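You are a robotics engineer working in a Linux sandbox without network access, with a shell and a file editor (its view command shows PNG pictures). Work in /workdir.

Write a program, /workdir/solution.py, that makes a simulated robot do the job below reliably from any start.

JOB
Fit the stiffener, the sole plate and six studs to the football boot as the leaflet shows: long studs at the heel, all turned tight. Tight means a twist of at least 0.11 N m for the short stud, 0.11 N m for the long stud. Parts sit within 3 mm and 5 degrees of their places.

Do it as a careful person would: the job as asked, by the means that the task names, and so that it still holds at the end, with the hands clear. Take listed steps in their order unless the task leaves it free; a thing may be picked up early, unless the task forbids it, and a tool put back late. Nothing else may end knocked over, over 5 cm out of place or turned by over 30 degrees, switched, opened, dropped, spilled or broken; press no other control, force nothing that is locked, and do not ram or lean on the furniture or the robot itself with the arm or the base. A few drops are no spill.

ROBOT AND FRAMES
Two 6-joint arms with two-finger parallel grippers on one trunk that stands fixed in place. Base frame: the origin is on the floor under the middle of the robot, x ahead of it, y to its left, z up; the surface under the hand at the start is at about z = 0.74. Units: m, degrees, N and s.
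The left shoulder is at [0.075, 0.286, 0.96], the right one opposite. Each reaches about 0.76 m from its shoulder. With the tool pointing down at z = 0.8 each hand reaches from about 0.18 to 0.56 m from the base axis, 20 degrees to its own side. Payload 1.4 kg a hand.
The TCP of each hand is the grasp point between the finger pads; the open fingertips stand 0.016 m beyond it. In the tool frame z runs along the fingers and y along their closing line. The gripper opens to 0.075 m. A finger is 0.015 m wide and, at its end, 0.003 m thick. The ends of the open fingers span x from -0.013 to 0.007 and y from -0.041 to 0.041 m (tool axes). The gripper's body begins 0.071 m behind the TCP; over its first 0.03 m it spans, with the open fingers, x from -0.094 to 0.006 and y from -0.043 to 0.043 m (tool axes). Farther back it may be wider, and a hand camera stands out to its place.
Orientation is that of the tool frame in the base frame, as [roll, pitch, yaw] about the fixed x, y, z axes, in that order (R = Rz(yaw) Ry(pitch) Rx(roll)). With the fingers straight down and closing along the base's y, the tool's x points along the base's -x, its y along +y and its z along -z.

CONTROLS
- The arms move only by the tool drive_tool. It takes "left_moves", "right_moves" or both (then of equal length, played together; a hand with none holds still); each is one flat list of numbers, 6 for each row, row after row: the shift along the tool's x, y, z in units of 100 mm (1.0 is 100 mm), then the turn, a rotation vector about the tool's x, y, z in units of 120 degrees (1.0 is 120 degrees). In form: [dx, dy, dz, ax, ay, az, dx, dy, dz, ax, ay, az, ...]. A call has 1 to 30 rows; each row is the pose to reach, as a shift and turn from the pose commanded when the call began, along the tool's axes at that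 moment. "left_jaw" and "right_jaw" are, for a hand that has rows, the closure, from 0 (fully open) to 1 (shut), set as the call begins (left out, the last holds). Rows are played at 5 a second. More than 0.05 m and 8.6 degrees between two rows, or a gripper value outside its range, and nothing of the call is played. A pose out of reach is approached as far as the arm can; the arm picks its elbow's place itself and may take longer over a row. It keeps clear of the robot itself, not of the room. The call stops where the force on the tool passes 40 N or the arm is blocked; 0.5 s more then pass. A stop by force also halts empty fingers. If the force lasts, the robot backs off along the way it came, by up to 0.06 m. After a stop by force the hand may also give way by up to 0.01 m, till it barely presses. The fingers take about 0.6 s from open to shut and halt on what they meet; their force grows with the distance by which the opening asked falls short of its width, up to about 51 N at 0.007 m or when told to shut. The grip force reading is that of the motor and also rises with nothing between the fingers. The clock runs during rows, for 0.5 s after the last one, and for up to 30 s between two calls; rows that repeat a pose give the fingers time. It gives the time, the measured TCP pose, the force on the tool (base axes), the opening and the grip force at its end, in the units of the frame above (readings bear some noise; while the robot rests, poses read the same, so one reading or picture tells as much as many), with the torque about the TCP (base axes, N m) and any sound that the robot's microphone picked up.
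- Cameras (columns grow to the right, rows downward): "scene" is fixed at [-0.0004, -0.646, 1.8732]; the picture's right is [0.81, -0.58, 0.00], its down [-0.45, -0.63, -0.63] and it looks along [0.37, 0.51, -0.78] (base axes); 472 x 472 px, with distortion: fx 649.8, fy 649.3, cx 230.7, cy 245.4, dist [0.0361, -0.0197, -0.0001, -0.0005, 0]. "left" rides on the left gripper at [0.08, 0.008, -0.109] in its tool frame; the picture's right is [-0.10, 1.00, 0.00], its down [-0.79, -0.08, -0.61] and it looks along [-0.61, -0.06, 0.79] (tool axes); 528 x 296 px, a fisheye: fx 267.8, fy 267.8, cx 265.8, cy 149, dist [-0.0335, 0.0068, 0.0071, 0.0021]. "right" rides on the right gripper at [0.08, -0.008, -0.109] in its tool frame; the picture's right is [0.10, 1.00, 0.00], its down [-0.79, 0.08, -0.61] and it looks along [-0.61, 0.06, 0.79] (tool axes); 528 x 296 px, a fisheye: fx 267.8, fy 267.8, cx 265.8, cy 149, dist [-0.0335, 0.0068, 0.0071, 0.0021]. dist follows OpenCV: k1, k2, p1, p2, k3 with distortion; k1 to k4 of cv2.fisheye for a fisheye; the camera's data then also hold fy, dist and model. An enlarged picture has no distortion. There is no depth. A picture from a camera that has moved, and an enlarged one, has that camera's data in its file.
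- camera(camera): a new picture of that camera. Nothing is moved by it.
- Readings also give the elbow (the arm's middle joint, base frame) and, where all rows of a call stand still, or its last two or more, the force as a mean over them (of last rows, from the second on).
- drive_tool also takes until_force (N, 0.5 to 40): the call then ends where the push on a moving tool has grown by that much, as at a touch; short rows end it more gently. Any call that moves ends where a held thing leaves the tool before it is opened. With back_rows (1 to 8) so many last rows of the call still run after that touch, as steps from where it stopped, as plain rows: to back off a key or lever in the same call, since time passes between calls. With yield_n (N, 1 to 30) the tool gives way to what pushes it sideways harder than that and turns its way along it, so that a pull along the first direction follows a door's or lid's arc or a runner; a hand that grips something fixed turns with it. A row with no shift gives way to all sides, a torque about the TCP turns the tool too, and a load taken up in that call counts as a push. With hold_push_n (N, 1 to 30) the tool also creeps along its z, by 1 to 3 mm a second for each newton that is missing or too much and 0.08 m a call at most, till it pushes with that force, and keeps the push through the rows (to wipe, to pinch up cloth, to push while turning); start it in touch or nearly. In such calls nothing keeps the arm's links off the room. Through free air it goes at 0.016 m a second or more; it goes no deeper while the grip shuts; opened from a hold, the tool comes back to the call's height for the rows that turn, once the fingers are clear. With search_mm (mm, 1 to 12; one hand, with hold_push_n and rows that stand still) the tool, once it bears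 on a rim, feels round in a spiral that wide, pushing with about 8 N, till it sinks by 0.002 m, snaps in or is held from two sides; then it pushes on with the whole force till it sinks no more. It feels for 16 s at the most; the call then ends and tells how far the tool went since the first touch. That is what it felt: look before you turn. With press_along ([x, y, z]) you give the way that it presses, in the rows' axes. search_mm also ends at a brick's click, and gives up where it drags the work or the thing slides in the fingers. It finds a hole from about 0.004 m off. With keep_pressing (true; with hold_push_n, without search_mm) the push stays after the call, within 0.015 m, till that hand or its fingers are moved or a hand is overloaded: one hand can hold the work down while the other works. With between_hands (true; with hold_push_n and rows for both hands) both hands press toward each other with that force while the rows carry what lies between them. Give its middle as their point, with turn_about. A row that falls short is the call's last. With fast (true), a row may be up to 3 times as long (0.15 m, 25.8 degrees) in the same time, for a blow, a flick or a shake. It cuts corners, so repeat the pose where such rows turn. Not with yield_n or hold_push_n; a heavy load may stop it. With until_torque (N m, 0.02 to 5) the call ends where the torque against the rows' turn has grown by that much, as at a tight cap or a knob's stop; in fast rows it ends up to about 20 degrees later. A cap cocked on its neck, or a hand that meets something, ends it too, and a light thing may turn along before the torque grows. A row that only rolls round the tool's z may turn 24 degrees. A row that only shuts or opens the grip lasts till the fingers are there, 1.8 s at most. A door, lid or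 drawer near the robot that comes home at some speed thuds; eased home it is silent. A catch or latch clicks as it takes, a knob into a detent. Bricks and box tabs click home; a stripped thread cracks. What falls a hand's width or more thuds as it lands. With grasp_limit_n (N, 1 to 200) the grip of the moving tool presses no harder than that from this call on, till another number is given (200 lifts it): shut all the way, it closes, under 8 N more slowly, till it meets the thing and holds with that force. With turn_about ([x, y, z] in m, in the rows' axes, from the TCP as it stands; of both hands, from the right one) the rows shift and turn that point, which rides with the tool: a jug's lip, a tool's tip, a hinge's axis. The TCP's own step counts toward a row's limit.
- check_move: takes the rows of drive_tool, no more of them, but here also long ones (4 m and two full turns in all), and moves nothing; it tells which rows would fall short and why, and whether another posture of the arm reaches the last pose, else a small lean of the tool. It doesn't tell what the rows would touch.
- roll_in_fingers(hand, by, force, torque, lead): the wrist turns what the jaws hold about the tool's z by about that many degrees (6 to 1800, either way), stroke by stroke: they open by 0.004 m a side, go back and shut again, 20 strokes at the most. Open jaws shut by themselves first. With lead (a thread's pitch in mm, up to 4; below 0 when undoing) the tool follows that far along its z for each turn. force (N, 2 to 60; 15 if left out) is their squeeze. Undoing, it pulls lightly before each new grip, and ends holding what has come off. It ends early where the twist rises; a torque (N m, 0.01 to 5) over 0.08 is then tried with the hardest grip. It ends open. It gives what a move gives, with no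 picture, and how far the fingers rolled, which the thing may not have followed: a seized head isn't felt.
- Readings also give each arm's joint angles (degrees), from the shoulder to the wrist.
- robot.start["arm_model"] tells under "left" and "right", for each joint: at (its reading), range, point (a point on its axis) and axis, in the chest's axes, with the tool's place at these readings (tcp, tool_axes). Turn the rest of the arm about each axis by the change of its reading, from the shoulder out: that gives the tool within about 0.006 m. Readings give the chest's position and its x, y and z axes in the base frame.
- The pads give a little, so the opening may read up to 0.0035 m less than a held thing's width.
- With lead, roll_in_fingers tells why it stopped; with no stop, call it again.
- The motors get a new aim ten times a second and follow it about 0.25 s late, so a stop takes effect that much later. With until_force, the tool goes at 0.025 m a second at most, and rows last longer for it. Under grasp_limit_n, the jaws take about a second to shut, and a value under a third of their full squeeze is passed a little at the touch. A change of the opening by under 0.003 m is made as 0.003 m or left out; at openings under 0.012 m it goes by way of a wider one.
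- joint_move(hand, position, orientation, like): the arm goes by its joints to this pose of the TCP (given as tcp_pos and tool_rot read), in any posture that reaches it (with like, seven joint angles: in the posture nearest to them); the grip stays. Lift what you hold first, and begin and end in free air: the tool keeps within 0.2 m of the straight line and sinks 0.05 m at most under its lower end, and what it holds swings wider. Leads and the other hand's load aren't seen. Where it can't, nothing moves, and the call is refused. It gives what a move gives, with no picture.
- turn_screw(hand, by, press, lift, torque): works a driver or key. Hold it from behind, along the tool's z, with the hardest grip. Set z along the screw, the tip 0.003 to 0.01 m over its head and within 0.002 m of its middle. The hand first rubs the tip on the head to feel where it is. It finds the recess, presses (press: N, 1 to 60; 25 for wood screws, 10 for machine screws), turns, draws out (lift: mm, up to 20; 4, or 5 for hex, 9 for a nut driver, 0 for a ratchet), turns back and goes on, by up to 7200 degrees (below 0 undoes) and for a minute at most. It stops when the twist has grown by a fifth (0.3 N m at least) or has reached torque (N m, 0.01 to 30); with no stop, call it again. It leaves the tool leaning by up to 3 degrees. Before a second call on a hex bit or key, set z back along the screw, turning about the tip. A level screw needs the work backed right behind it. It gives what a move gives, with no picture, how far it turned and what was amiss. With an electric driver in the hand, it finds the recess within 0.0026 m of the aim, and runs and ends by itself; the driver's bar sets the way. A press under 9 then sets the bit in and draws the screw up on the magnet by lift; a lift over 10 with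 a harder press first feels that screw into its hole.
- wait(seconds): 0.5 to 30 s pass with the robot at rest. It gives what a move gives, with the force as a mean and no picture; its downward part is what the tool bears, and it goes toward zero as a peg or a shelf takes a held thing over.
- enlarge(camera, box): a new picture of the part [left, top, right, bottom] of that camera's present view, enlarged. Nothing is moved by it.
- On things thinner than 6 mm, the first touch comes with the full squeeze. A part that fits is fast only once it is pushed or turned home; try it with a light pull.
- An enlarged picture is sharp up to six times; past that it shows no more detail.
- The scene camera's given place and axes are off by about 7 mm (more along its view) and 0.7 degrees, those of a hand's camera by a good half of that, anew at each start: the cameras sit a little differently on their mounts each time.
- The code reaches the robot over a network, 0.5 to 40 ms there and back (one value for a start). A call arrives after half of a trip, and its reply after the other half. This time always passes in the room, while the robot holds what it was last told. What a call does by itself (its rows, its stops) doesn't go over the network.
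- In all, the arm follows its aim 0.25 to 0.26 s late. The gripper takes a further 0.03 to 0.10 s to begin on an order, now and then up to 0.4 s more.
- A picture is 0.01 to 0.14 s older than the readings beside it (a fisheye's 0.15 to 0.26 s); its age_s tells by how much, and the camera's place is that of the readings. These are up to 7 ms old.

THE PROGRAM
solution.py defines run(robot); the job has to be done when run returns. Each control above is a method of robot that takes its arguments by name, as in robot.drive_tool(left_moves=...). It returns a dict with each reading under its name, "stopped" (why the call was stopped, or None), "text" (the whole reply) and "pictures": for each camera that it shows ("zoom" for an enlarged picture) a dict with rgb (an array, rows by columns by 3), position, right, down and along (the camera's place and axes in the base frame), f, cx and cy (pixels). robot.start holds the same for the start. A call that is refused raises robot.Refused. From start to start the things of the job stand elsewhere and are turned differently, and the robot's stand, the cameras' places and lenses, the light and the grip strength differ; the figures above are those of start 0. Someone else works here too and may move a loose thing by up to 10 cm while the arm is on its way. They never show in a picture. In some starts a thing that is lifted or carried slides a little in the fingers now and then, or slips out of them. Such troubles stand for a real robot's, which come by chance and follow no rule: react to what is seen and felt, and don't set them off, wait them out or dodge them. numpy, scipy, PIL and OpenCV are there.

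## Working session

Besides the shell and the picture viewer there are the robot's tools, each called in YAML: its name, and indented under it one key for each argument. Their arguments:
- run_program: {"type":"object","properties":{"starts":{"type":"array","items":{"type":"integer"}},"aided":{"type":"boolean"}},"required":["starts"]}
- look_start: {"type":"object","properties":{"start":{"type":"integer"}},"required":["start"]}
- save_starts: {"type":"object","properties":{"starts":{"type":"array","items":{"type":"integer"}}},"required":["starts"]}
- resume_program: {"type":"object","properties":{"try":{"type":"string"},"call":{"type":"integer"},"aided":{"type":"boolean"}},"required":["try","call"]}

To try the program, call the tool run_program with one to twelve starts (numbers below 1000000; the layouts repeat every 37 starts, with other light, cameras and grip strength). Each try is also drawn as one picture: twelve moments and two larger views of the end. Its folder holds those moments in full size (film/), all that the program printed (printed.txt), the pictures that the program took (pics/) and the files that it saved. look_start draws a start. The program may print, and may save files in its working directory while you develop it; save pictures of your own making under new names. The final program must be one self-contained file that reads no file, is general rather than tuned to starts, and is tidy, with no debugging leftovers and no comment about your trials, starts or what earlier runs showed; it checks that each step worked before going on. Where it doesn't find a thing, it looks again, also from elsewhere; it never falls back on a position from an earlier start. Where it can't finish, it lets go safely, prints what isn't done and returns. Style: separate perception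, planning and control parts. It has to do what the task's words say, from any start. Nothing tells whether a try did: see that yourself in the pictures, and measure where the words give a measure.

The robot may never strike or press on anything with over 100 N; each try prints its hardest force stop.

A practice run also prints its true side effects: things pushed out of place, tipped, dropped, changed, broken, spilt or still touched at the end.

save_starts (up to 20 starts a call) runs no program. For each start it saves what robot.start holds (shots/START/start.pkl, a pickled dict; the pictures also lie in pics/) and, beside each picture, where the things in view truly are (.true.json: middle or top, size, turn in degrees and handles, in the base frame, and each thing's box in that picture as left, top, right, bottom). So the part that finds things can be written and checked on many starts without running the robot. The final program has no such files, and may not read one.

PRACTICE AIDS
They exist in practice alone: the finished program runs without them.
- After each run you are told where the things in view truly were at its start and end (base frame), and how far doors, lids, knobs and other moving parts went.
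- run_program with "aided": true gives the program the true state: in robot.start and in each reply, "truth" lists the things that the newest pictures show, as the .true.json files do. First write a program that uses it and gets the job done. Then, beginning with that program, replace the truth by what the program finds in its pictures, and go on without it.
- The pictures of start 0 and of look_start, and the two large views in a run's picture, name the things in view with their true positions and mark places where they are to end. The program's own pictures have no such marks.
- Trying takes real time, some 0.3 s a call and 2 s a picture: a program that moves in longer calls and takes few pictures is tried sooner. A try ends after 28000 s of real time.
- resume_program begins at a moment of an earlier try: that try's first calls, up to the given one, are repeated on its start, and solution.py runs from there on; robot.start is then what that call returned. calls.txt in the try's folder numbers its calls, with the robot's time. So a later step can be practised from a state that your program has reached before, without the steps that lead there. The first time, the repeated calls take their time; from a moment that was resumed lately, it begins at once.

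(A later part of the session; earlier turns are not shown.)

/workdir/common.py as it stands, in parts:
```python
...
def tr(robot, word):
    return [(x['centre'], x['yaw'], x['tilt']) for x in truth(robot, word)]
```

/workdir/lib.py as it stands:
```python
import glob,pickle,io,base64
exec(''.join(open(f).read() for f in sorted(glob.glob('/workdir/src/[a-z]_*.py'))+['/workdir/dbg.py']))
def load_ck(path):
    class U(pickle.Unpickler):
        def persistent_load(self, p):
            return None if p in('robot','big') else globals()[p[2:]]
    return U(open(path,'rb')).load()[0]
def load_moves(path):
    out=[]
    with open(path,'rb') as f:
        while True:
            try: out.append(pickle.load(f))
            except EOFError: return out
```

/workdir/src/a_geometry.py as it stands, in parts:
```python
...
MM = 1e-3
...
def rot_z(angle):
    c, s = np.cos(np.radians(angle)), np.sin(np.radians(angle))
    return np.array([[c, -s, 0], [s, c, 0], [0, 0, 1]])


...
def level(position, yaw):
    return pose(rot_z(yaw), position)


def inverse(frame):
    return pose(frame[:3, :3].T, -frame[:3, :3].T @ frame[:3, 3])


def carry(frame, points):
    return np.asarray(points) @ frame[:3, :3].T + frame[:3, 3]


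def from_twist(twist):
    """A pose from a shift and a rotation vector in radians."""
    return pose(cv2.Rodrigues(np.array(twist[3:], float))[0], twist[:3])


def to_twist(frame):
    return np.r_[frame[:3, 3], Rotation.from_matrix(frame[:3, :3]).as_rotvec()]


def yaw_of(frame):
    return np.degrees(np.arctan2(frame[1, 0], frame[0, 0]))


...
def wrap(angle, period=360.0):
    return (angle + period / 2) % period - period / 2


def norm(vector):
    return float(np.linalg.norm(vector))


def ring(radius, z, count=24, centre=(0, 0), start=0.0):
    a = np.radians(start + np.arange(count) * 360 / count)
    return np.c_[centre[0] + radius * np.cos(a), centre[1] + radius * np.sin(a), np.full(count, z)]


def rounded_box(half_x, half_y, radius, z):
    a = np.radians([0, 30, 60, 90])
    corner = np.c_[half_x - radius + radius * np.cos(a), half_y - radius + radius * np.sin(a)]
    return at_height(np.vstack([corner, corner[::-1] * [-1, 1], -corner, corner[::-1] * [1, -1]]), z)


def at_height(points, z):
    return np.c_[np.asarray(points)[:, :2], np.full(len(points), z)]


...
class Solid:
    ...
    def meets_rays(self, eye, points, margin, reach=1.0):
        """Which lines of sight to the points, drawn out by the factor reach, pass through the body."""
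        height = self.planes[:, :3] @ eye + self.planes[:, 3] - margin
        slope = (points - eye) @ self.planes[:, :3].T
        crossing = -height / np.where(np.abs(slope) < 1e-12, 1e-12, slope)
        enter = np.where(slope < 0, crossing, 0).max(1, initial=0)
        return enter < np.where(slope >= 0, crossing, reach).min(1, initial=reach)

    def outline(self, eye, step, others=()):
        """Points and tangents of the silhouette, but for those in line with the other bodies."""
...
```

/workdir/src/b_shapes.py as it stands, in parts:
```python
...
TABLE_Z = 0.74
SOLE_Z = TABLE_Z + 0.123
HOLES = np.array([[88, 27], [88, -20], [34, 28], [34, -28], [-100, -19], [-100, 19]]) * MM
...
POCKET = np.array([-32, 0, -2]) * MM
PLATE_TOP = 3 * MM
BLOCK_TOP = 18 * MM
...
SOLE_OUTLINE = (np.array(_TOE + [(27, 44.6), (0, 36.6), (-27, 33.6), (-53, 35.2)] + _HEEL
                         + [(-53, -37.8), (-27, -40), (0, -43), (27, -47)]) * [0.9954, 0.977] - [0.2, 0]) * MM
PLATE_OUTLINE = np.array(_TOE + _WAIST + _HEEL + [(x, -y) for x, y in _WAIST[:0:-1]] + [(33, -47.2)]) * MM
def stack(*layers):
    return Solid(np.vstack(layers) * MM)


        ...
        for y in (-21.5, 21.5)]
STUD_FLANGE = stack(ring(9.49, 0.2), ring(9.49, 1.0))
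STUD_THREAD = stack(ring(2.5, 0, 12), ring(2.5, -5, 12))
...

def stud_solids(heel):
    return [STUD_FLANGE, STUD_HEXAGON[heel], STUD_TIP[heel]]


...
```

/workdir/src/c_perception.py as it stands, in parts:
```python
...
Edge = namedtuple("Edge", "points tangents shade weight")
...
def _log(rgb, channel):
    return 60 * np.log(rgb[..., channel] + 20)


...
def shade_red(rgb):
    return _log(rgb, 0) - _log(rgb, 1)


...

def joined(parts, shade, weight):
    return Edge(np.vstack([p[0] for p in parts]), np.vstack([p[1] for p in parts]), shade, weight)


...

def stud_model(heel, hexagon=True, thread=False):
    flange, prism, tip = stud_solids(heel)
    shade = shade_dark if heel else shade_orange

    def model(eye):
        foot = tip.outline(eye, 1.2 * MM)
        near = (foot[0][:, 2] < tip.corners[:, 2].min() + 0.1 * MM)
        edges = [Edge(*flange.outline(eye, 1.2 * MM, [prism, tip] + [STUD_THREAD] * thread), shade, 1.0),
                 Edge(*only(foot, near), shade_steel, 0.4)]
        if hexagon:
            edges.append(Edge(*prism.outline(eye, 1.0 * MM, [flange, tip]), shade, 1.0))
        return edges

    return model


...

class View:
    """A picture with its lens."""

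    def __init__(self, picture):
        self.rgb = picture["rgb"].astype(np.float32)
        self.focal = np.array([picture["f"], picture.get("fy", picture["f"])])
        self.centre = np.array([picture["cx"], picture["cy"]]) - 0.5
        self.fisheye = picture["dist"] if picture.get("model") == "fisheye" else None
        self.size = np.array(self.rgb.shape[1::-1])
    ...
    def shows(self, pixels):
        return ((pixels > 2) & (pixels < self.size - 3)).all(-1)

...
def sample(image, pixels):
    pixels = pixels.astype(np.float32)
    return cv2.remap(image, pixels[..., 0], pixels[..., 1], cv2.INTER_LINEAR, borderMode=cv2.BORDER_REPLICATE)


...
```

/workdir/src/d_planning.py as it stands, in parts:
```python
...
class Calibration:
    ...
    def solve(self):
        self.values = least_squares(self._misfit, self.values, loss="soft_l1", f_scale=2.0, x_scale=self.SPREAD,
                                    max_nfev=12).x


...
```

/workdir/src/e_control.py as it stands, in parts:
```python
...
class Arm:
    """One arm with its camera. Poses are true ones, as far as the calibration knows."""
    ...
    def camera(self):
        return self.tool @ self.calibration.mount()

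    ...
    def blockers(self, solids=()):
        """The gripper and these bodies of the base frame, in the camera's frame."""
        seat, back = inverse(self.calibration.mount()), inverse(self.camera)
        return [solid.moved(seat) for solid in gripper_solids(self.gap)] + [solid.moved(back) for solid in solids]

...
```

View /workdir/v/a.png

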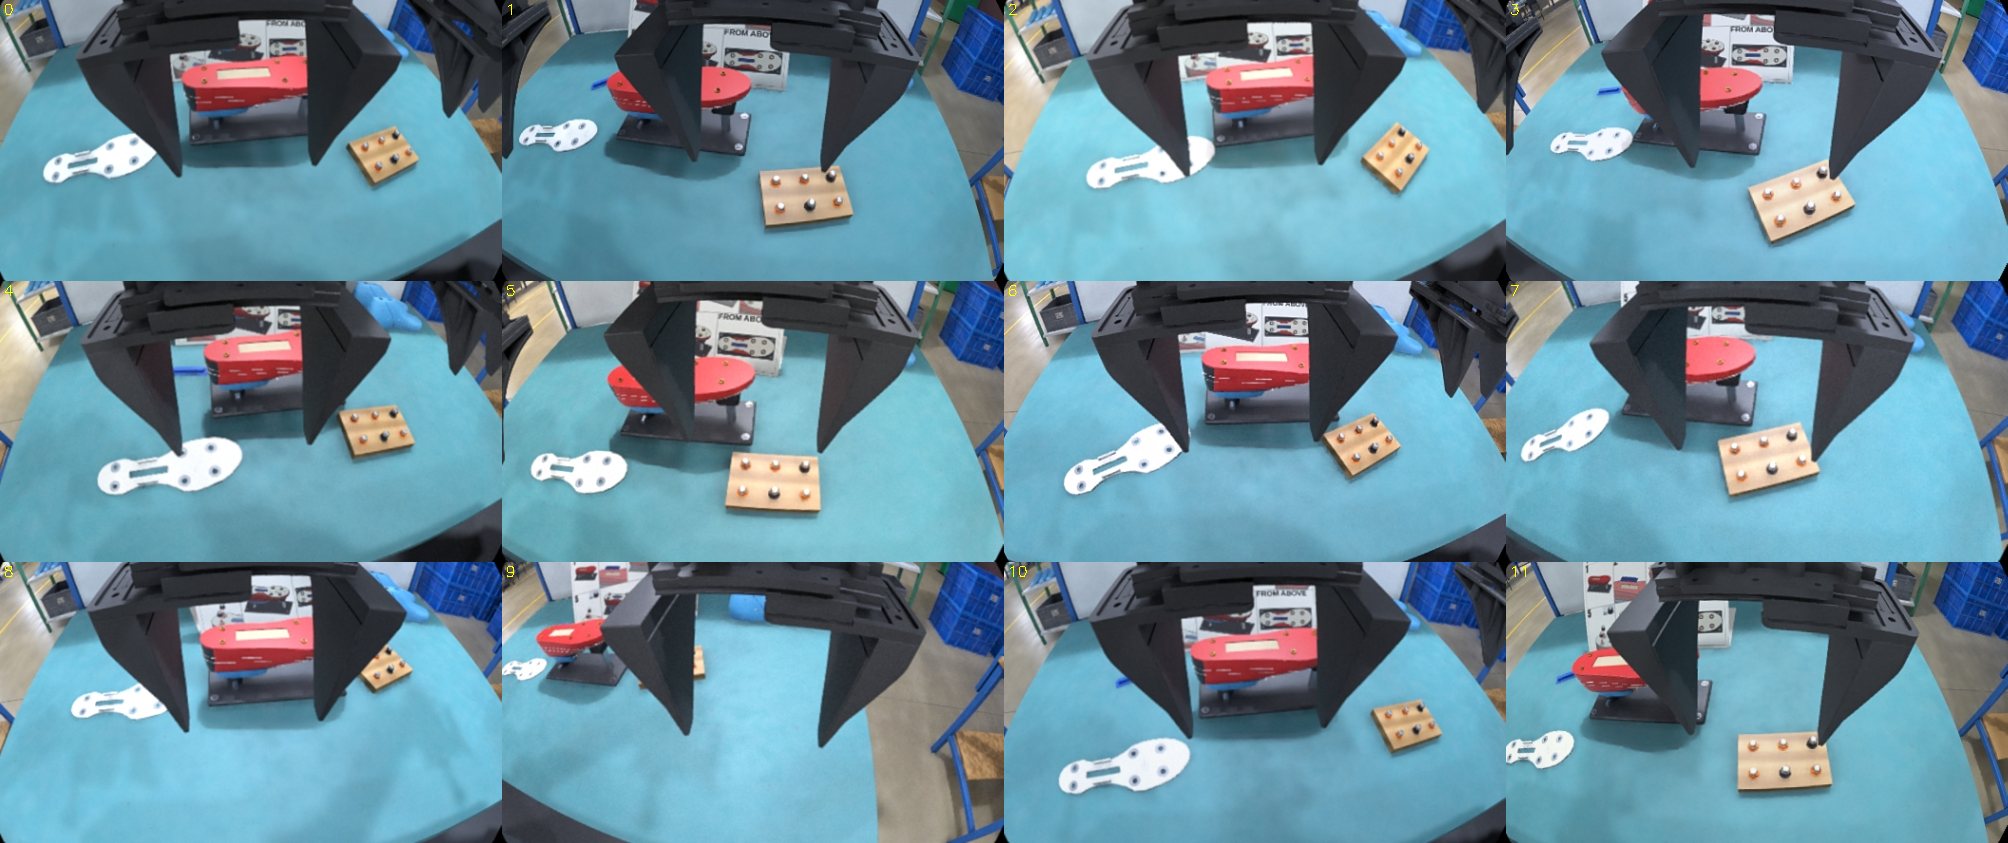

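```bash
cd /workdir; python - <<'E'
p='src/b_shapes.py'; s=open(p).read()
s=s.replace("""STUD_FLANGE =""","""BLOCK = stack(rounded_box(75, 50, 1, 0), rounded_box(75, 50, 1, 18))
STUD_FLANGE =""",1)
s=s.replace("""

def stud_solids""","""

def hand_balls(gap):
    \"\"\"Balls (x, y, z, radius) in the tool frame that cover the hand and its camera.\"\"\"
    half = gap / MM / 2
    fingers = [(x, side * (half + y), z, radius) for side in (-1, 1) for x, y, z, radius in (
        (2, 1.5, 12, 4), (-4, 4, -5, 9), (-22, 4, -8, 8), (-6, 9, -35, 12), (-42, 9, -35, 12), (-10, 14, -65, 16),
        (-76, 14, -65, 16))]
    palm = [(x, y, -88, 21) for x in (-80, -46, -12) for y in (-45, 0, 45)]
    rest = [(80, 0, -109, 16), (55, 0, -110, 10), (30, 0, -110, 10), (-44, 0, -130, 42), (-44, 0, -170, 42)]
    return np.array(fingers + palm + rest) * MM


def stud_solids""",1)
open(p,'w').write(s)

p='src/c_perception.py'; s=open(p).read()
s=s.replace("""def joined(""","""def shade_wood(rgb):
    return _log(rgb, 0) - _log(rgb, 2)


def _above(value, threshold, width):
    return np.clip((value - threshold) / width + 0.5, 0, 1)


def is_red(rgb):
    return _above(shade_red(rgb), 30, 12) * _above(shade_wood(rgb), 25, 12)


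def is_blue(rgb):
    return _above(_log(rgb, 2) - _log(rgb, 1), 21, 8) * _above(-shade_wood(rgb), 35, 16) * _above(rgb[..., 2], 70, 30)


def is_white(rgb):
    return _above(shade_red(rgb), -11, 8) * _above(-shade_wood(rgb), -12, 6) * _above(rgb[..., 1], 135, 50)


def is_wood(rgb):
    return _above(shade_wood(rgb), 7, 8) * _above(-shade_red(rgb), -34, 10) * _above(rgb[..., 0], 100, 40)


def joined(""",1)
s=s.replace("""def stud_model(""","""def block_model(eye):
    return [Edge(*BLOCK.outline(eye, 4 * MM), shade_wood, 1.0)]


def stud_model(""",1)
s=s.replace("""class View:""",'''# A thing is found by its colour within its outline, at that height over its frame, but for the marks.
Thing = namedtuple("Thing", "name model colour outline marks level height period")
_POCKET_MARK = rounded_box(45, 13, 1, 0) * MM + POCKET
BOOT = Thing("boot", boot_model, is_red, at_height(SOLE_OUTLINE, 0), [_POCKET_MARK], SOLE_Z, 0.0, 360)
STIFFENER = Thing("stiffener", stiffener_model, is_blue, rounded_box(45, 14, 4, 5) * MM, [], TABLE_Z, 5 * MM, 180)
PLATE = Thing("sole plate", plate_model, is_white, at_height(PLATE_OUTLINE, PLATE_TOP),
              [ring(9 * MM, 0, 12, hole) for hole in HOLES] + [rounded_box(36, 6, 1, 0) * MM + POCKET],
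              TABLE_Z, PLATE_TOP, 360)
STUD_BLOCK = Thing("stud block", block_model, is_wood, rounded_box(75, 50, 1, 18) * MM, [], TABLE_Z, BLOCK_TOP, 180)


class View:''',1)
s+='''

def stencil(thing, yaw, cell):
    """Weights that are positive on the thing and negative round it and on its marks."""
    half = int((np.linalg.norm(thing.outline[:, :2], axis=1).max() + 16 * MM) / cell)

    def filled(polygons):
        image = np.zeros((2 * half + 1, 2 * half + 1), np.uint8)
        for polygon in polygons:
            corners = ((polygon @ rot_z(yaw).T)[:, 1::-1] / cell + half) * 16
            cv2.fillPoly(image, [corners.round().astype(np.int32)], 1, shift=4)
        return image

    body, marks = filled([thing.outline]), filled(thing.marks)
    round_it = cv2.dilate(body, np.ones((3, 3), np.uint8), iterations=int(14 * MM / cell)) - body
    share = 0.4 * bool(thing.marks)
    inside = body & ~marks
    return (inside / inside.sum() - (1 - share) * round_it / round_it.sum()
            - share * marks / max(1, marks.sum())).astype(np.float32)


def likely_poses(view, camera, blockers, thing, centre, half, count=3, cell=3 * MM):
    """The best matches of the thing's colour and outline in a square of the plane in which it lies."""
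    ticks = np.arange(-half, half, cell)
    grid = np.stack(np.meshgrid(centre[0] + ticks, centre[1] + ticks, [thing.level + thing.height], indexing="ij"), -1)
    points = carry(inverse(camera), grid[:, :, 0])
    pixels = view.pixels(points)
    seen = view.shows(pixels) & (points[..., 2] > 0.03)
    for solid in blockers:
        seen[seen] &= ~solid.meets_rays(np.zeros(3), points[seen], 2 * MM)
    mask = np.where(seen, thing.colour(sample(view.rgb, pixels)), 0.25).astype(np.float32)
    yaws = np.arange(0, thing.period, 5.0)
    scores = np.array([cv2.filter2D(mask - 0.25, -1, stencil(thing, yaw, cell), borderType=cv2.BORDER_CONSTANT)
                       for yaw in yaws])
    found = []
    for _ in range(count):
        k, i, j = np.unravel_index(scores.argmax(), scores.shape)
        if scores[k, i, j] < 0.3:
            break
        found.append((float(scores[k, i, j]), level([*grid[i, j, 0, :2], thing.level], yaws[k])))
        near = int(40 * MM / cell)
        scores[np.abs(wrap(yaws - yaws[k], thing.period)) <= 90, max(0, i - near):i + near, max(0, j - near):j + near] = 0
    return found


def fused(sightings):
    """One pose from sightings of the same thing in the same frame."""
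    first = sightings[0].pose
    pull = sum(s.information @ to_twist(inverse(first) @ s.pose) for s in sightings)
    return first @ from_twist(np.linalg.solve(sum(s.information for s in sightings) + np.eye(6), pull))
'''
open(p,'w').write(s)
E
cat > an16.py <<'E'
from lib import *
L=pickle.load(open('layouts.pkl','rb'))
class R: pass
for s in range(37):
    r=R(); r.start=pickle.load(open('shots/%d/start.pkl'%s,'rb')); out='%2d'%s
    t=time.time()
    for side,th in(('left',BOOT),('right',BOOT),('left',PLATE),('right',STIFFENER),('right',STUD_BLOCK)):
        a=Arm(r,side); tr=L[s].get(th.name,dict(centre=[.533,.003],yaw=-90))
        f=likely_poses(a.lens,a.camera,a.blockers(),th,(.5,0),.5)
        out+=' | '+(' '.join('%.2f(%3d,%4d)'%(sc,norm(p[:2,3]-tr['centre'][:2])*1e3,wrap(yaw_of(p)-tr['yaw'],th.period)) for sc,p in f[:2])).ljust(29)
    print(out,round(time.time()-t,1))
E
python an16.py
```

```text
 0 | 0.48( 26,   0) 0.37( 88,-180) | 0.34(172, 140) 0.33(134,  90) | 0.54( 42,  -3) 0.34( 82, 177) | 0.48( 36,   3)                | 0.73( 17,   3) 0.43( 46,  -2) 1.7
 1 | 0.42( 29,  14) 0.40(125,-165) | 0.67( 47,   0) 0.42(169, 145) | 0.66( 11,   5) 0.36(117,-175) | 0.69( 48,  -4) 0.32( 61,   6) | 0.35(264,  -5)                1.7
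 2 | 0.49( 32,   5) 0.42(170, 165) | 0.31( 97, -50) 0.31( 86, 130) | 0.57( 19,   1) 0.35( 22,  -3) | 0.75( 26,  -7) 0.37( 13,  -2) | 0.75( 26,  -7) 0.52( 43,  -7) 1.6
 3 | 0.35( 87, 125) 0.35( 10,   5) | 0.35(138,-130) 0.34(148, 125) | 0.53( 15,   0)                |                               | 0.78( 11,   3) 0.47( 44,  -2) 1.6
 4 | 0.42( 23,   5) 0.36(113, 125) | 0.57( 79,   0) 0.40(197, 135) | 0.61( 26,   2) 0.34(137,-173) | 0.62(107,  -2)                |                               1.6
 5 | 0.30(128, 120)                | 0.36(190, 165) 0.35(167,-140) | 0.48( 24,  -1) 0.34(318, 149) | 0.63(107,   3) 0.31(142,  -2) | 0.71( 41,   0) 0.42( 43, -10) 1.7
 6 | 0.39( 17,   5) 0.35(104, 120) | 0.42(164, 145) 0.40(140, 100) | 0.51( 34,   1)                | 0.44( 24, -17) 0.32( 26,   3) | 0.81( 15,   0) 0.42( 31,   5) 1.7
 7 | 0.43( 17,   0) 0.37( 96, 125) | 0.66( 53,   0) 0.42(152, 140) | 0.56( 19,   0)                |                               | 0.44(611,   0) 0.34( 39,   0) 1.6
 8 | 0.54( 19,   5) 0.36(122, 105) | 0.33(110, -55) 0.32( 16,   0) | 0.57( 22,   3) 0.34( 64,   3) | 0.57( 19,  -1) 0.39( 45,  -6) | 0.62(  8,   2) 0.55( 39,  -3) 1.6
 9 | 0.35(109, 115)                | 0.38( 27,   5) 0.36( 96, -85) | 0.67(  2,   0) 0.35(125,-180) |                               | 0.85(  7,   0) 0.50( 36,   0) 1.6
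10 | 0.48( 47,  -5) 0.40(107,-145) | 0.57( 47,  -5) 0.38( 83, 105) | 0.61( 28,  -1) 0.34( 38,  -1) | 0.57( 49,  -6)                |                               1.6
11 | 0.33(119, 105) 0.32( 96, -75) | 0.66( 60,   0) 0.41(183, 135) | 0.67(  5,  -2) 0.35( 44,  -2) |                               | 0.31(525,  -8)                1.6
12 | 0.32(114, 110)                | 0.68(  5, -10) 0.43(139, 135) | 0.57( 10,  -3) 0.35( 31,  -8) | 0.83( 18,   0) 0.39( 58,   5) | 0.32(308,   5)                1.7
13 | 0.32(127, 110)                | 0.60( 35, -10) 0.37(144, 130) | 0.41( 30,   2) 0.32(351, 172) |                               |                               1.6
14 | 0.42( 23,  14) 0.42(161,-130) | 0.61( 17,   0) 0.38(151, 135) | 0.67( 13,   4) 0.36(140,-171) |                               |                               1.6
15 | 0.33(132, 115) 0.31(106, -75) | 0.31(105,  95)                | 0.54( 29,  -6) 0.36( 69,  -6) |                               | 0.84( 13,  -1) 0.45( 51,  -1) 1.6
16 | 0.37( 91, -75) 0.36(126, 115) | 0.42( 58,   5) 0.40(176, 165) | 0.64( 10,  -1) 0.36(118, 179) | 0.66(115,   4) 0.39(102,  -1) | 0.82( 34,   1) 0.43( 43,  -9) 1.7
17 | 0.47( 11,   5) 0.37(106, 125) | 0.33(101, -50) 0.32( 80, 130) | 0.44( 30,   2) 0.32( 28, 172) |                               | 0.70( 14,  -5) 0.50( 32,  -5) 1.7
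18 | 0.42( 59,   0) 0.39( 84,-150) | 0.38(107,  -5) 0.37( 68, -20) | 0.50( 26,   5) 0.32(139, 175) | 0.32(156, -19)                | 0.50(792,  56) 0.48(804,  56) 1.6
19 | 0.36(110, 115) 0.35( 89, -75) | 0.47(167, 145) 0.43( 27,  -5) | 0.64( 13,  -5) 0.35(116, 174) |                               | 0.80( 15,  -9) 0.49( 38,  -9) 1.7
20 | 0.48( 32,   0) 0.43(128,-145) | 0.35( 62,   0) 0.30(125, 145) | 0.61( 30,  -2) 0.34(127, 178) |                               | 0.60( 36,   5) 0.33( 61, -10) 1.6
21 | 0.35(119, 110) 0.32(141,  85) | 0.36(190, 150) 0.36(156,-135) | 0.53( 18,   3) 0.35(137,-177) | 0.66( 57,  -7) 0.31(101,   8) | 0.74( 29,  -7) 0.48( 40,  -7) 1.6
22 | 0.47( 74,   0) 0.40(211,-135) | 0.32( 79, -40) 0.30(132, 135) | 0.52( 35,   0)                |                               | 0.74( 30,   5) 0.46( 59,  -5) 1.6
23 | 0.37( 82,   5) 0.33( 74,-145) | 0.57( 61, -15) 0.45( 96, 175) | 0.58( 16,   0) 0.33(116, 174) |                               |                               1.6
24 | 0.34( 96, 125) 0.32( 10,   9) | 0.32(109, 135) 0.32( 82, -40) | 0.57( 19,   3) 0.32( 35, 173) |                               | 0.67( 16,   3) 0.49( 44,  -2) 1.6
25 | 0.32(116, 105)                | 0.61( 53,  -5) 0.39(165, 120) | 0.42( 12,  -1) 0.31( 42, 169) |                               |                               1.7
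26 | 0.42(  8,  14) 0.39(155,-165) | 0.32( 98, 135) 0.31( 77, -50) | 0.56( 21,   0) 0.33(109,-180) | 0.71( 47,   4) 0.32( 88,   9) | 0.72( 13,  -2) 0.39( 35,  -2) 1.7
27 | 0.38( 56,  -5) 0.34(147, 110) | 0.53( 68,  -5) 0.39(187, 130) | 0.63( 36,  -3) 0.35(109,-178) | 0.64( 84,  -2) 0.31(126,   3) | 0.47( 35,   1) 0.44( 30, -14) 1.7
28 | 0.42(  9,  -5) 0.36( 55,-180) | 0.68( 15,   0) 0.41(154, 135) | 0.61(  7,   0) 0.34(125,-180) | 0.72( 13,  -9) 0.38( 38,  -9) | 0.69( 11,  -2) 0.45( 47, -12) 1.7
29 | 0.37(109, -15) 0.36( 92, 110) | 0.34(112, 100) 0.33(137, 140) | 0.31( 34,  -3)                | 0.78( 53,  -6) 0.39( 97,   9) | 0.88( 16,  -2) 0.43( 59,  -2) 1.6
30 |                               | 0.70( 34,  -5) 0.41(156, 120) | 0.62(  8,  -6) 0.34(132, 174) | 0.71( 39,  -5) 0.31( 29, -10) | 0.85( 16,   1) 0.46( 29,  -4) 1.6
31 | 0.31(117, 115)                | 0.63( 21,  -5) 0.39(155, 135) | 0.48(  6,  -3)                |                               | 0.45(  6,   2) 0.37(535,  27) 1.6
32 | 0.36(116, 105) 0.33( 83, -75) | 0.43(160, 145) 0.41(134, 105) | 0.67( 15,  -2) 0.36(135, 177) | 0.75( 33,  -8) 0.33( 24,   2) | 0.71( 12,  -4) 0.47( 46,  -4) 1.6
33 | 0.36( 46,  -5) 0.34(106, -75) | 0.34( 98, -40) 0.32(123, 130) | 0.65( 27,   0) 0.36(106,-180) | 0.60( 73,   6)                | 0.80( 13,   1) 0.48( 40,   1) 1.6
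34 | 0.34( 96, 125) 0.32(126, 100) | 0.39( 31,   5) 0.38(112,-105) | 0.63(  2,   2) 0.37(128, 177) | 0.77( 34,  -3) 0.31( 21,  12) | 0.78( 12,  -3) 0.48( 38,  -3) 1.6
35 | 0.40( 90,   5) 0.40(209, 165) | 0.41(100,   5) 0.37(202, 120) | 0.52( 17,   1) 0.32( 29,   1) |                               | 0.35( 60,  12) 0.34( 73, -78) 1.6
36 | 0.39( 88,  35) 0.39( 64,   9) | 0.66( 40,   0) 0.41(165, 130) | 0.60( 21,   3) 0.35(105,-177) | 0.68( 49,   8)                | 0.42( 14,   5) 0.37(473,  30) 1.6
```

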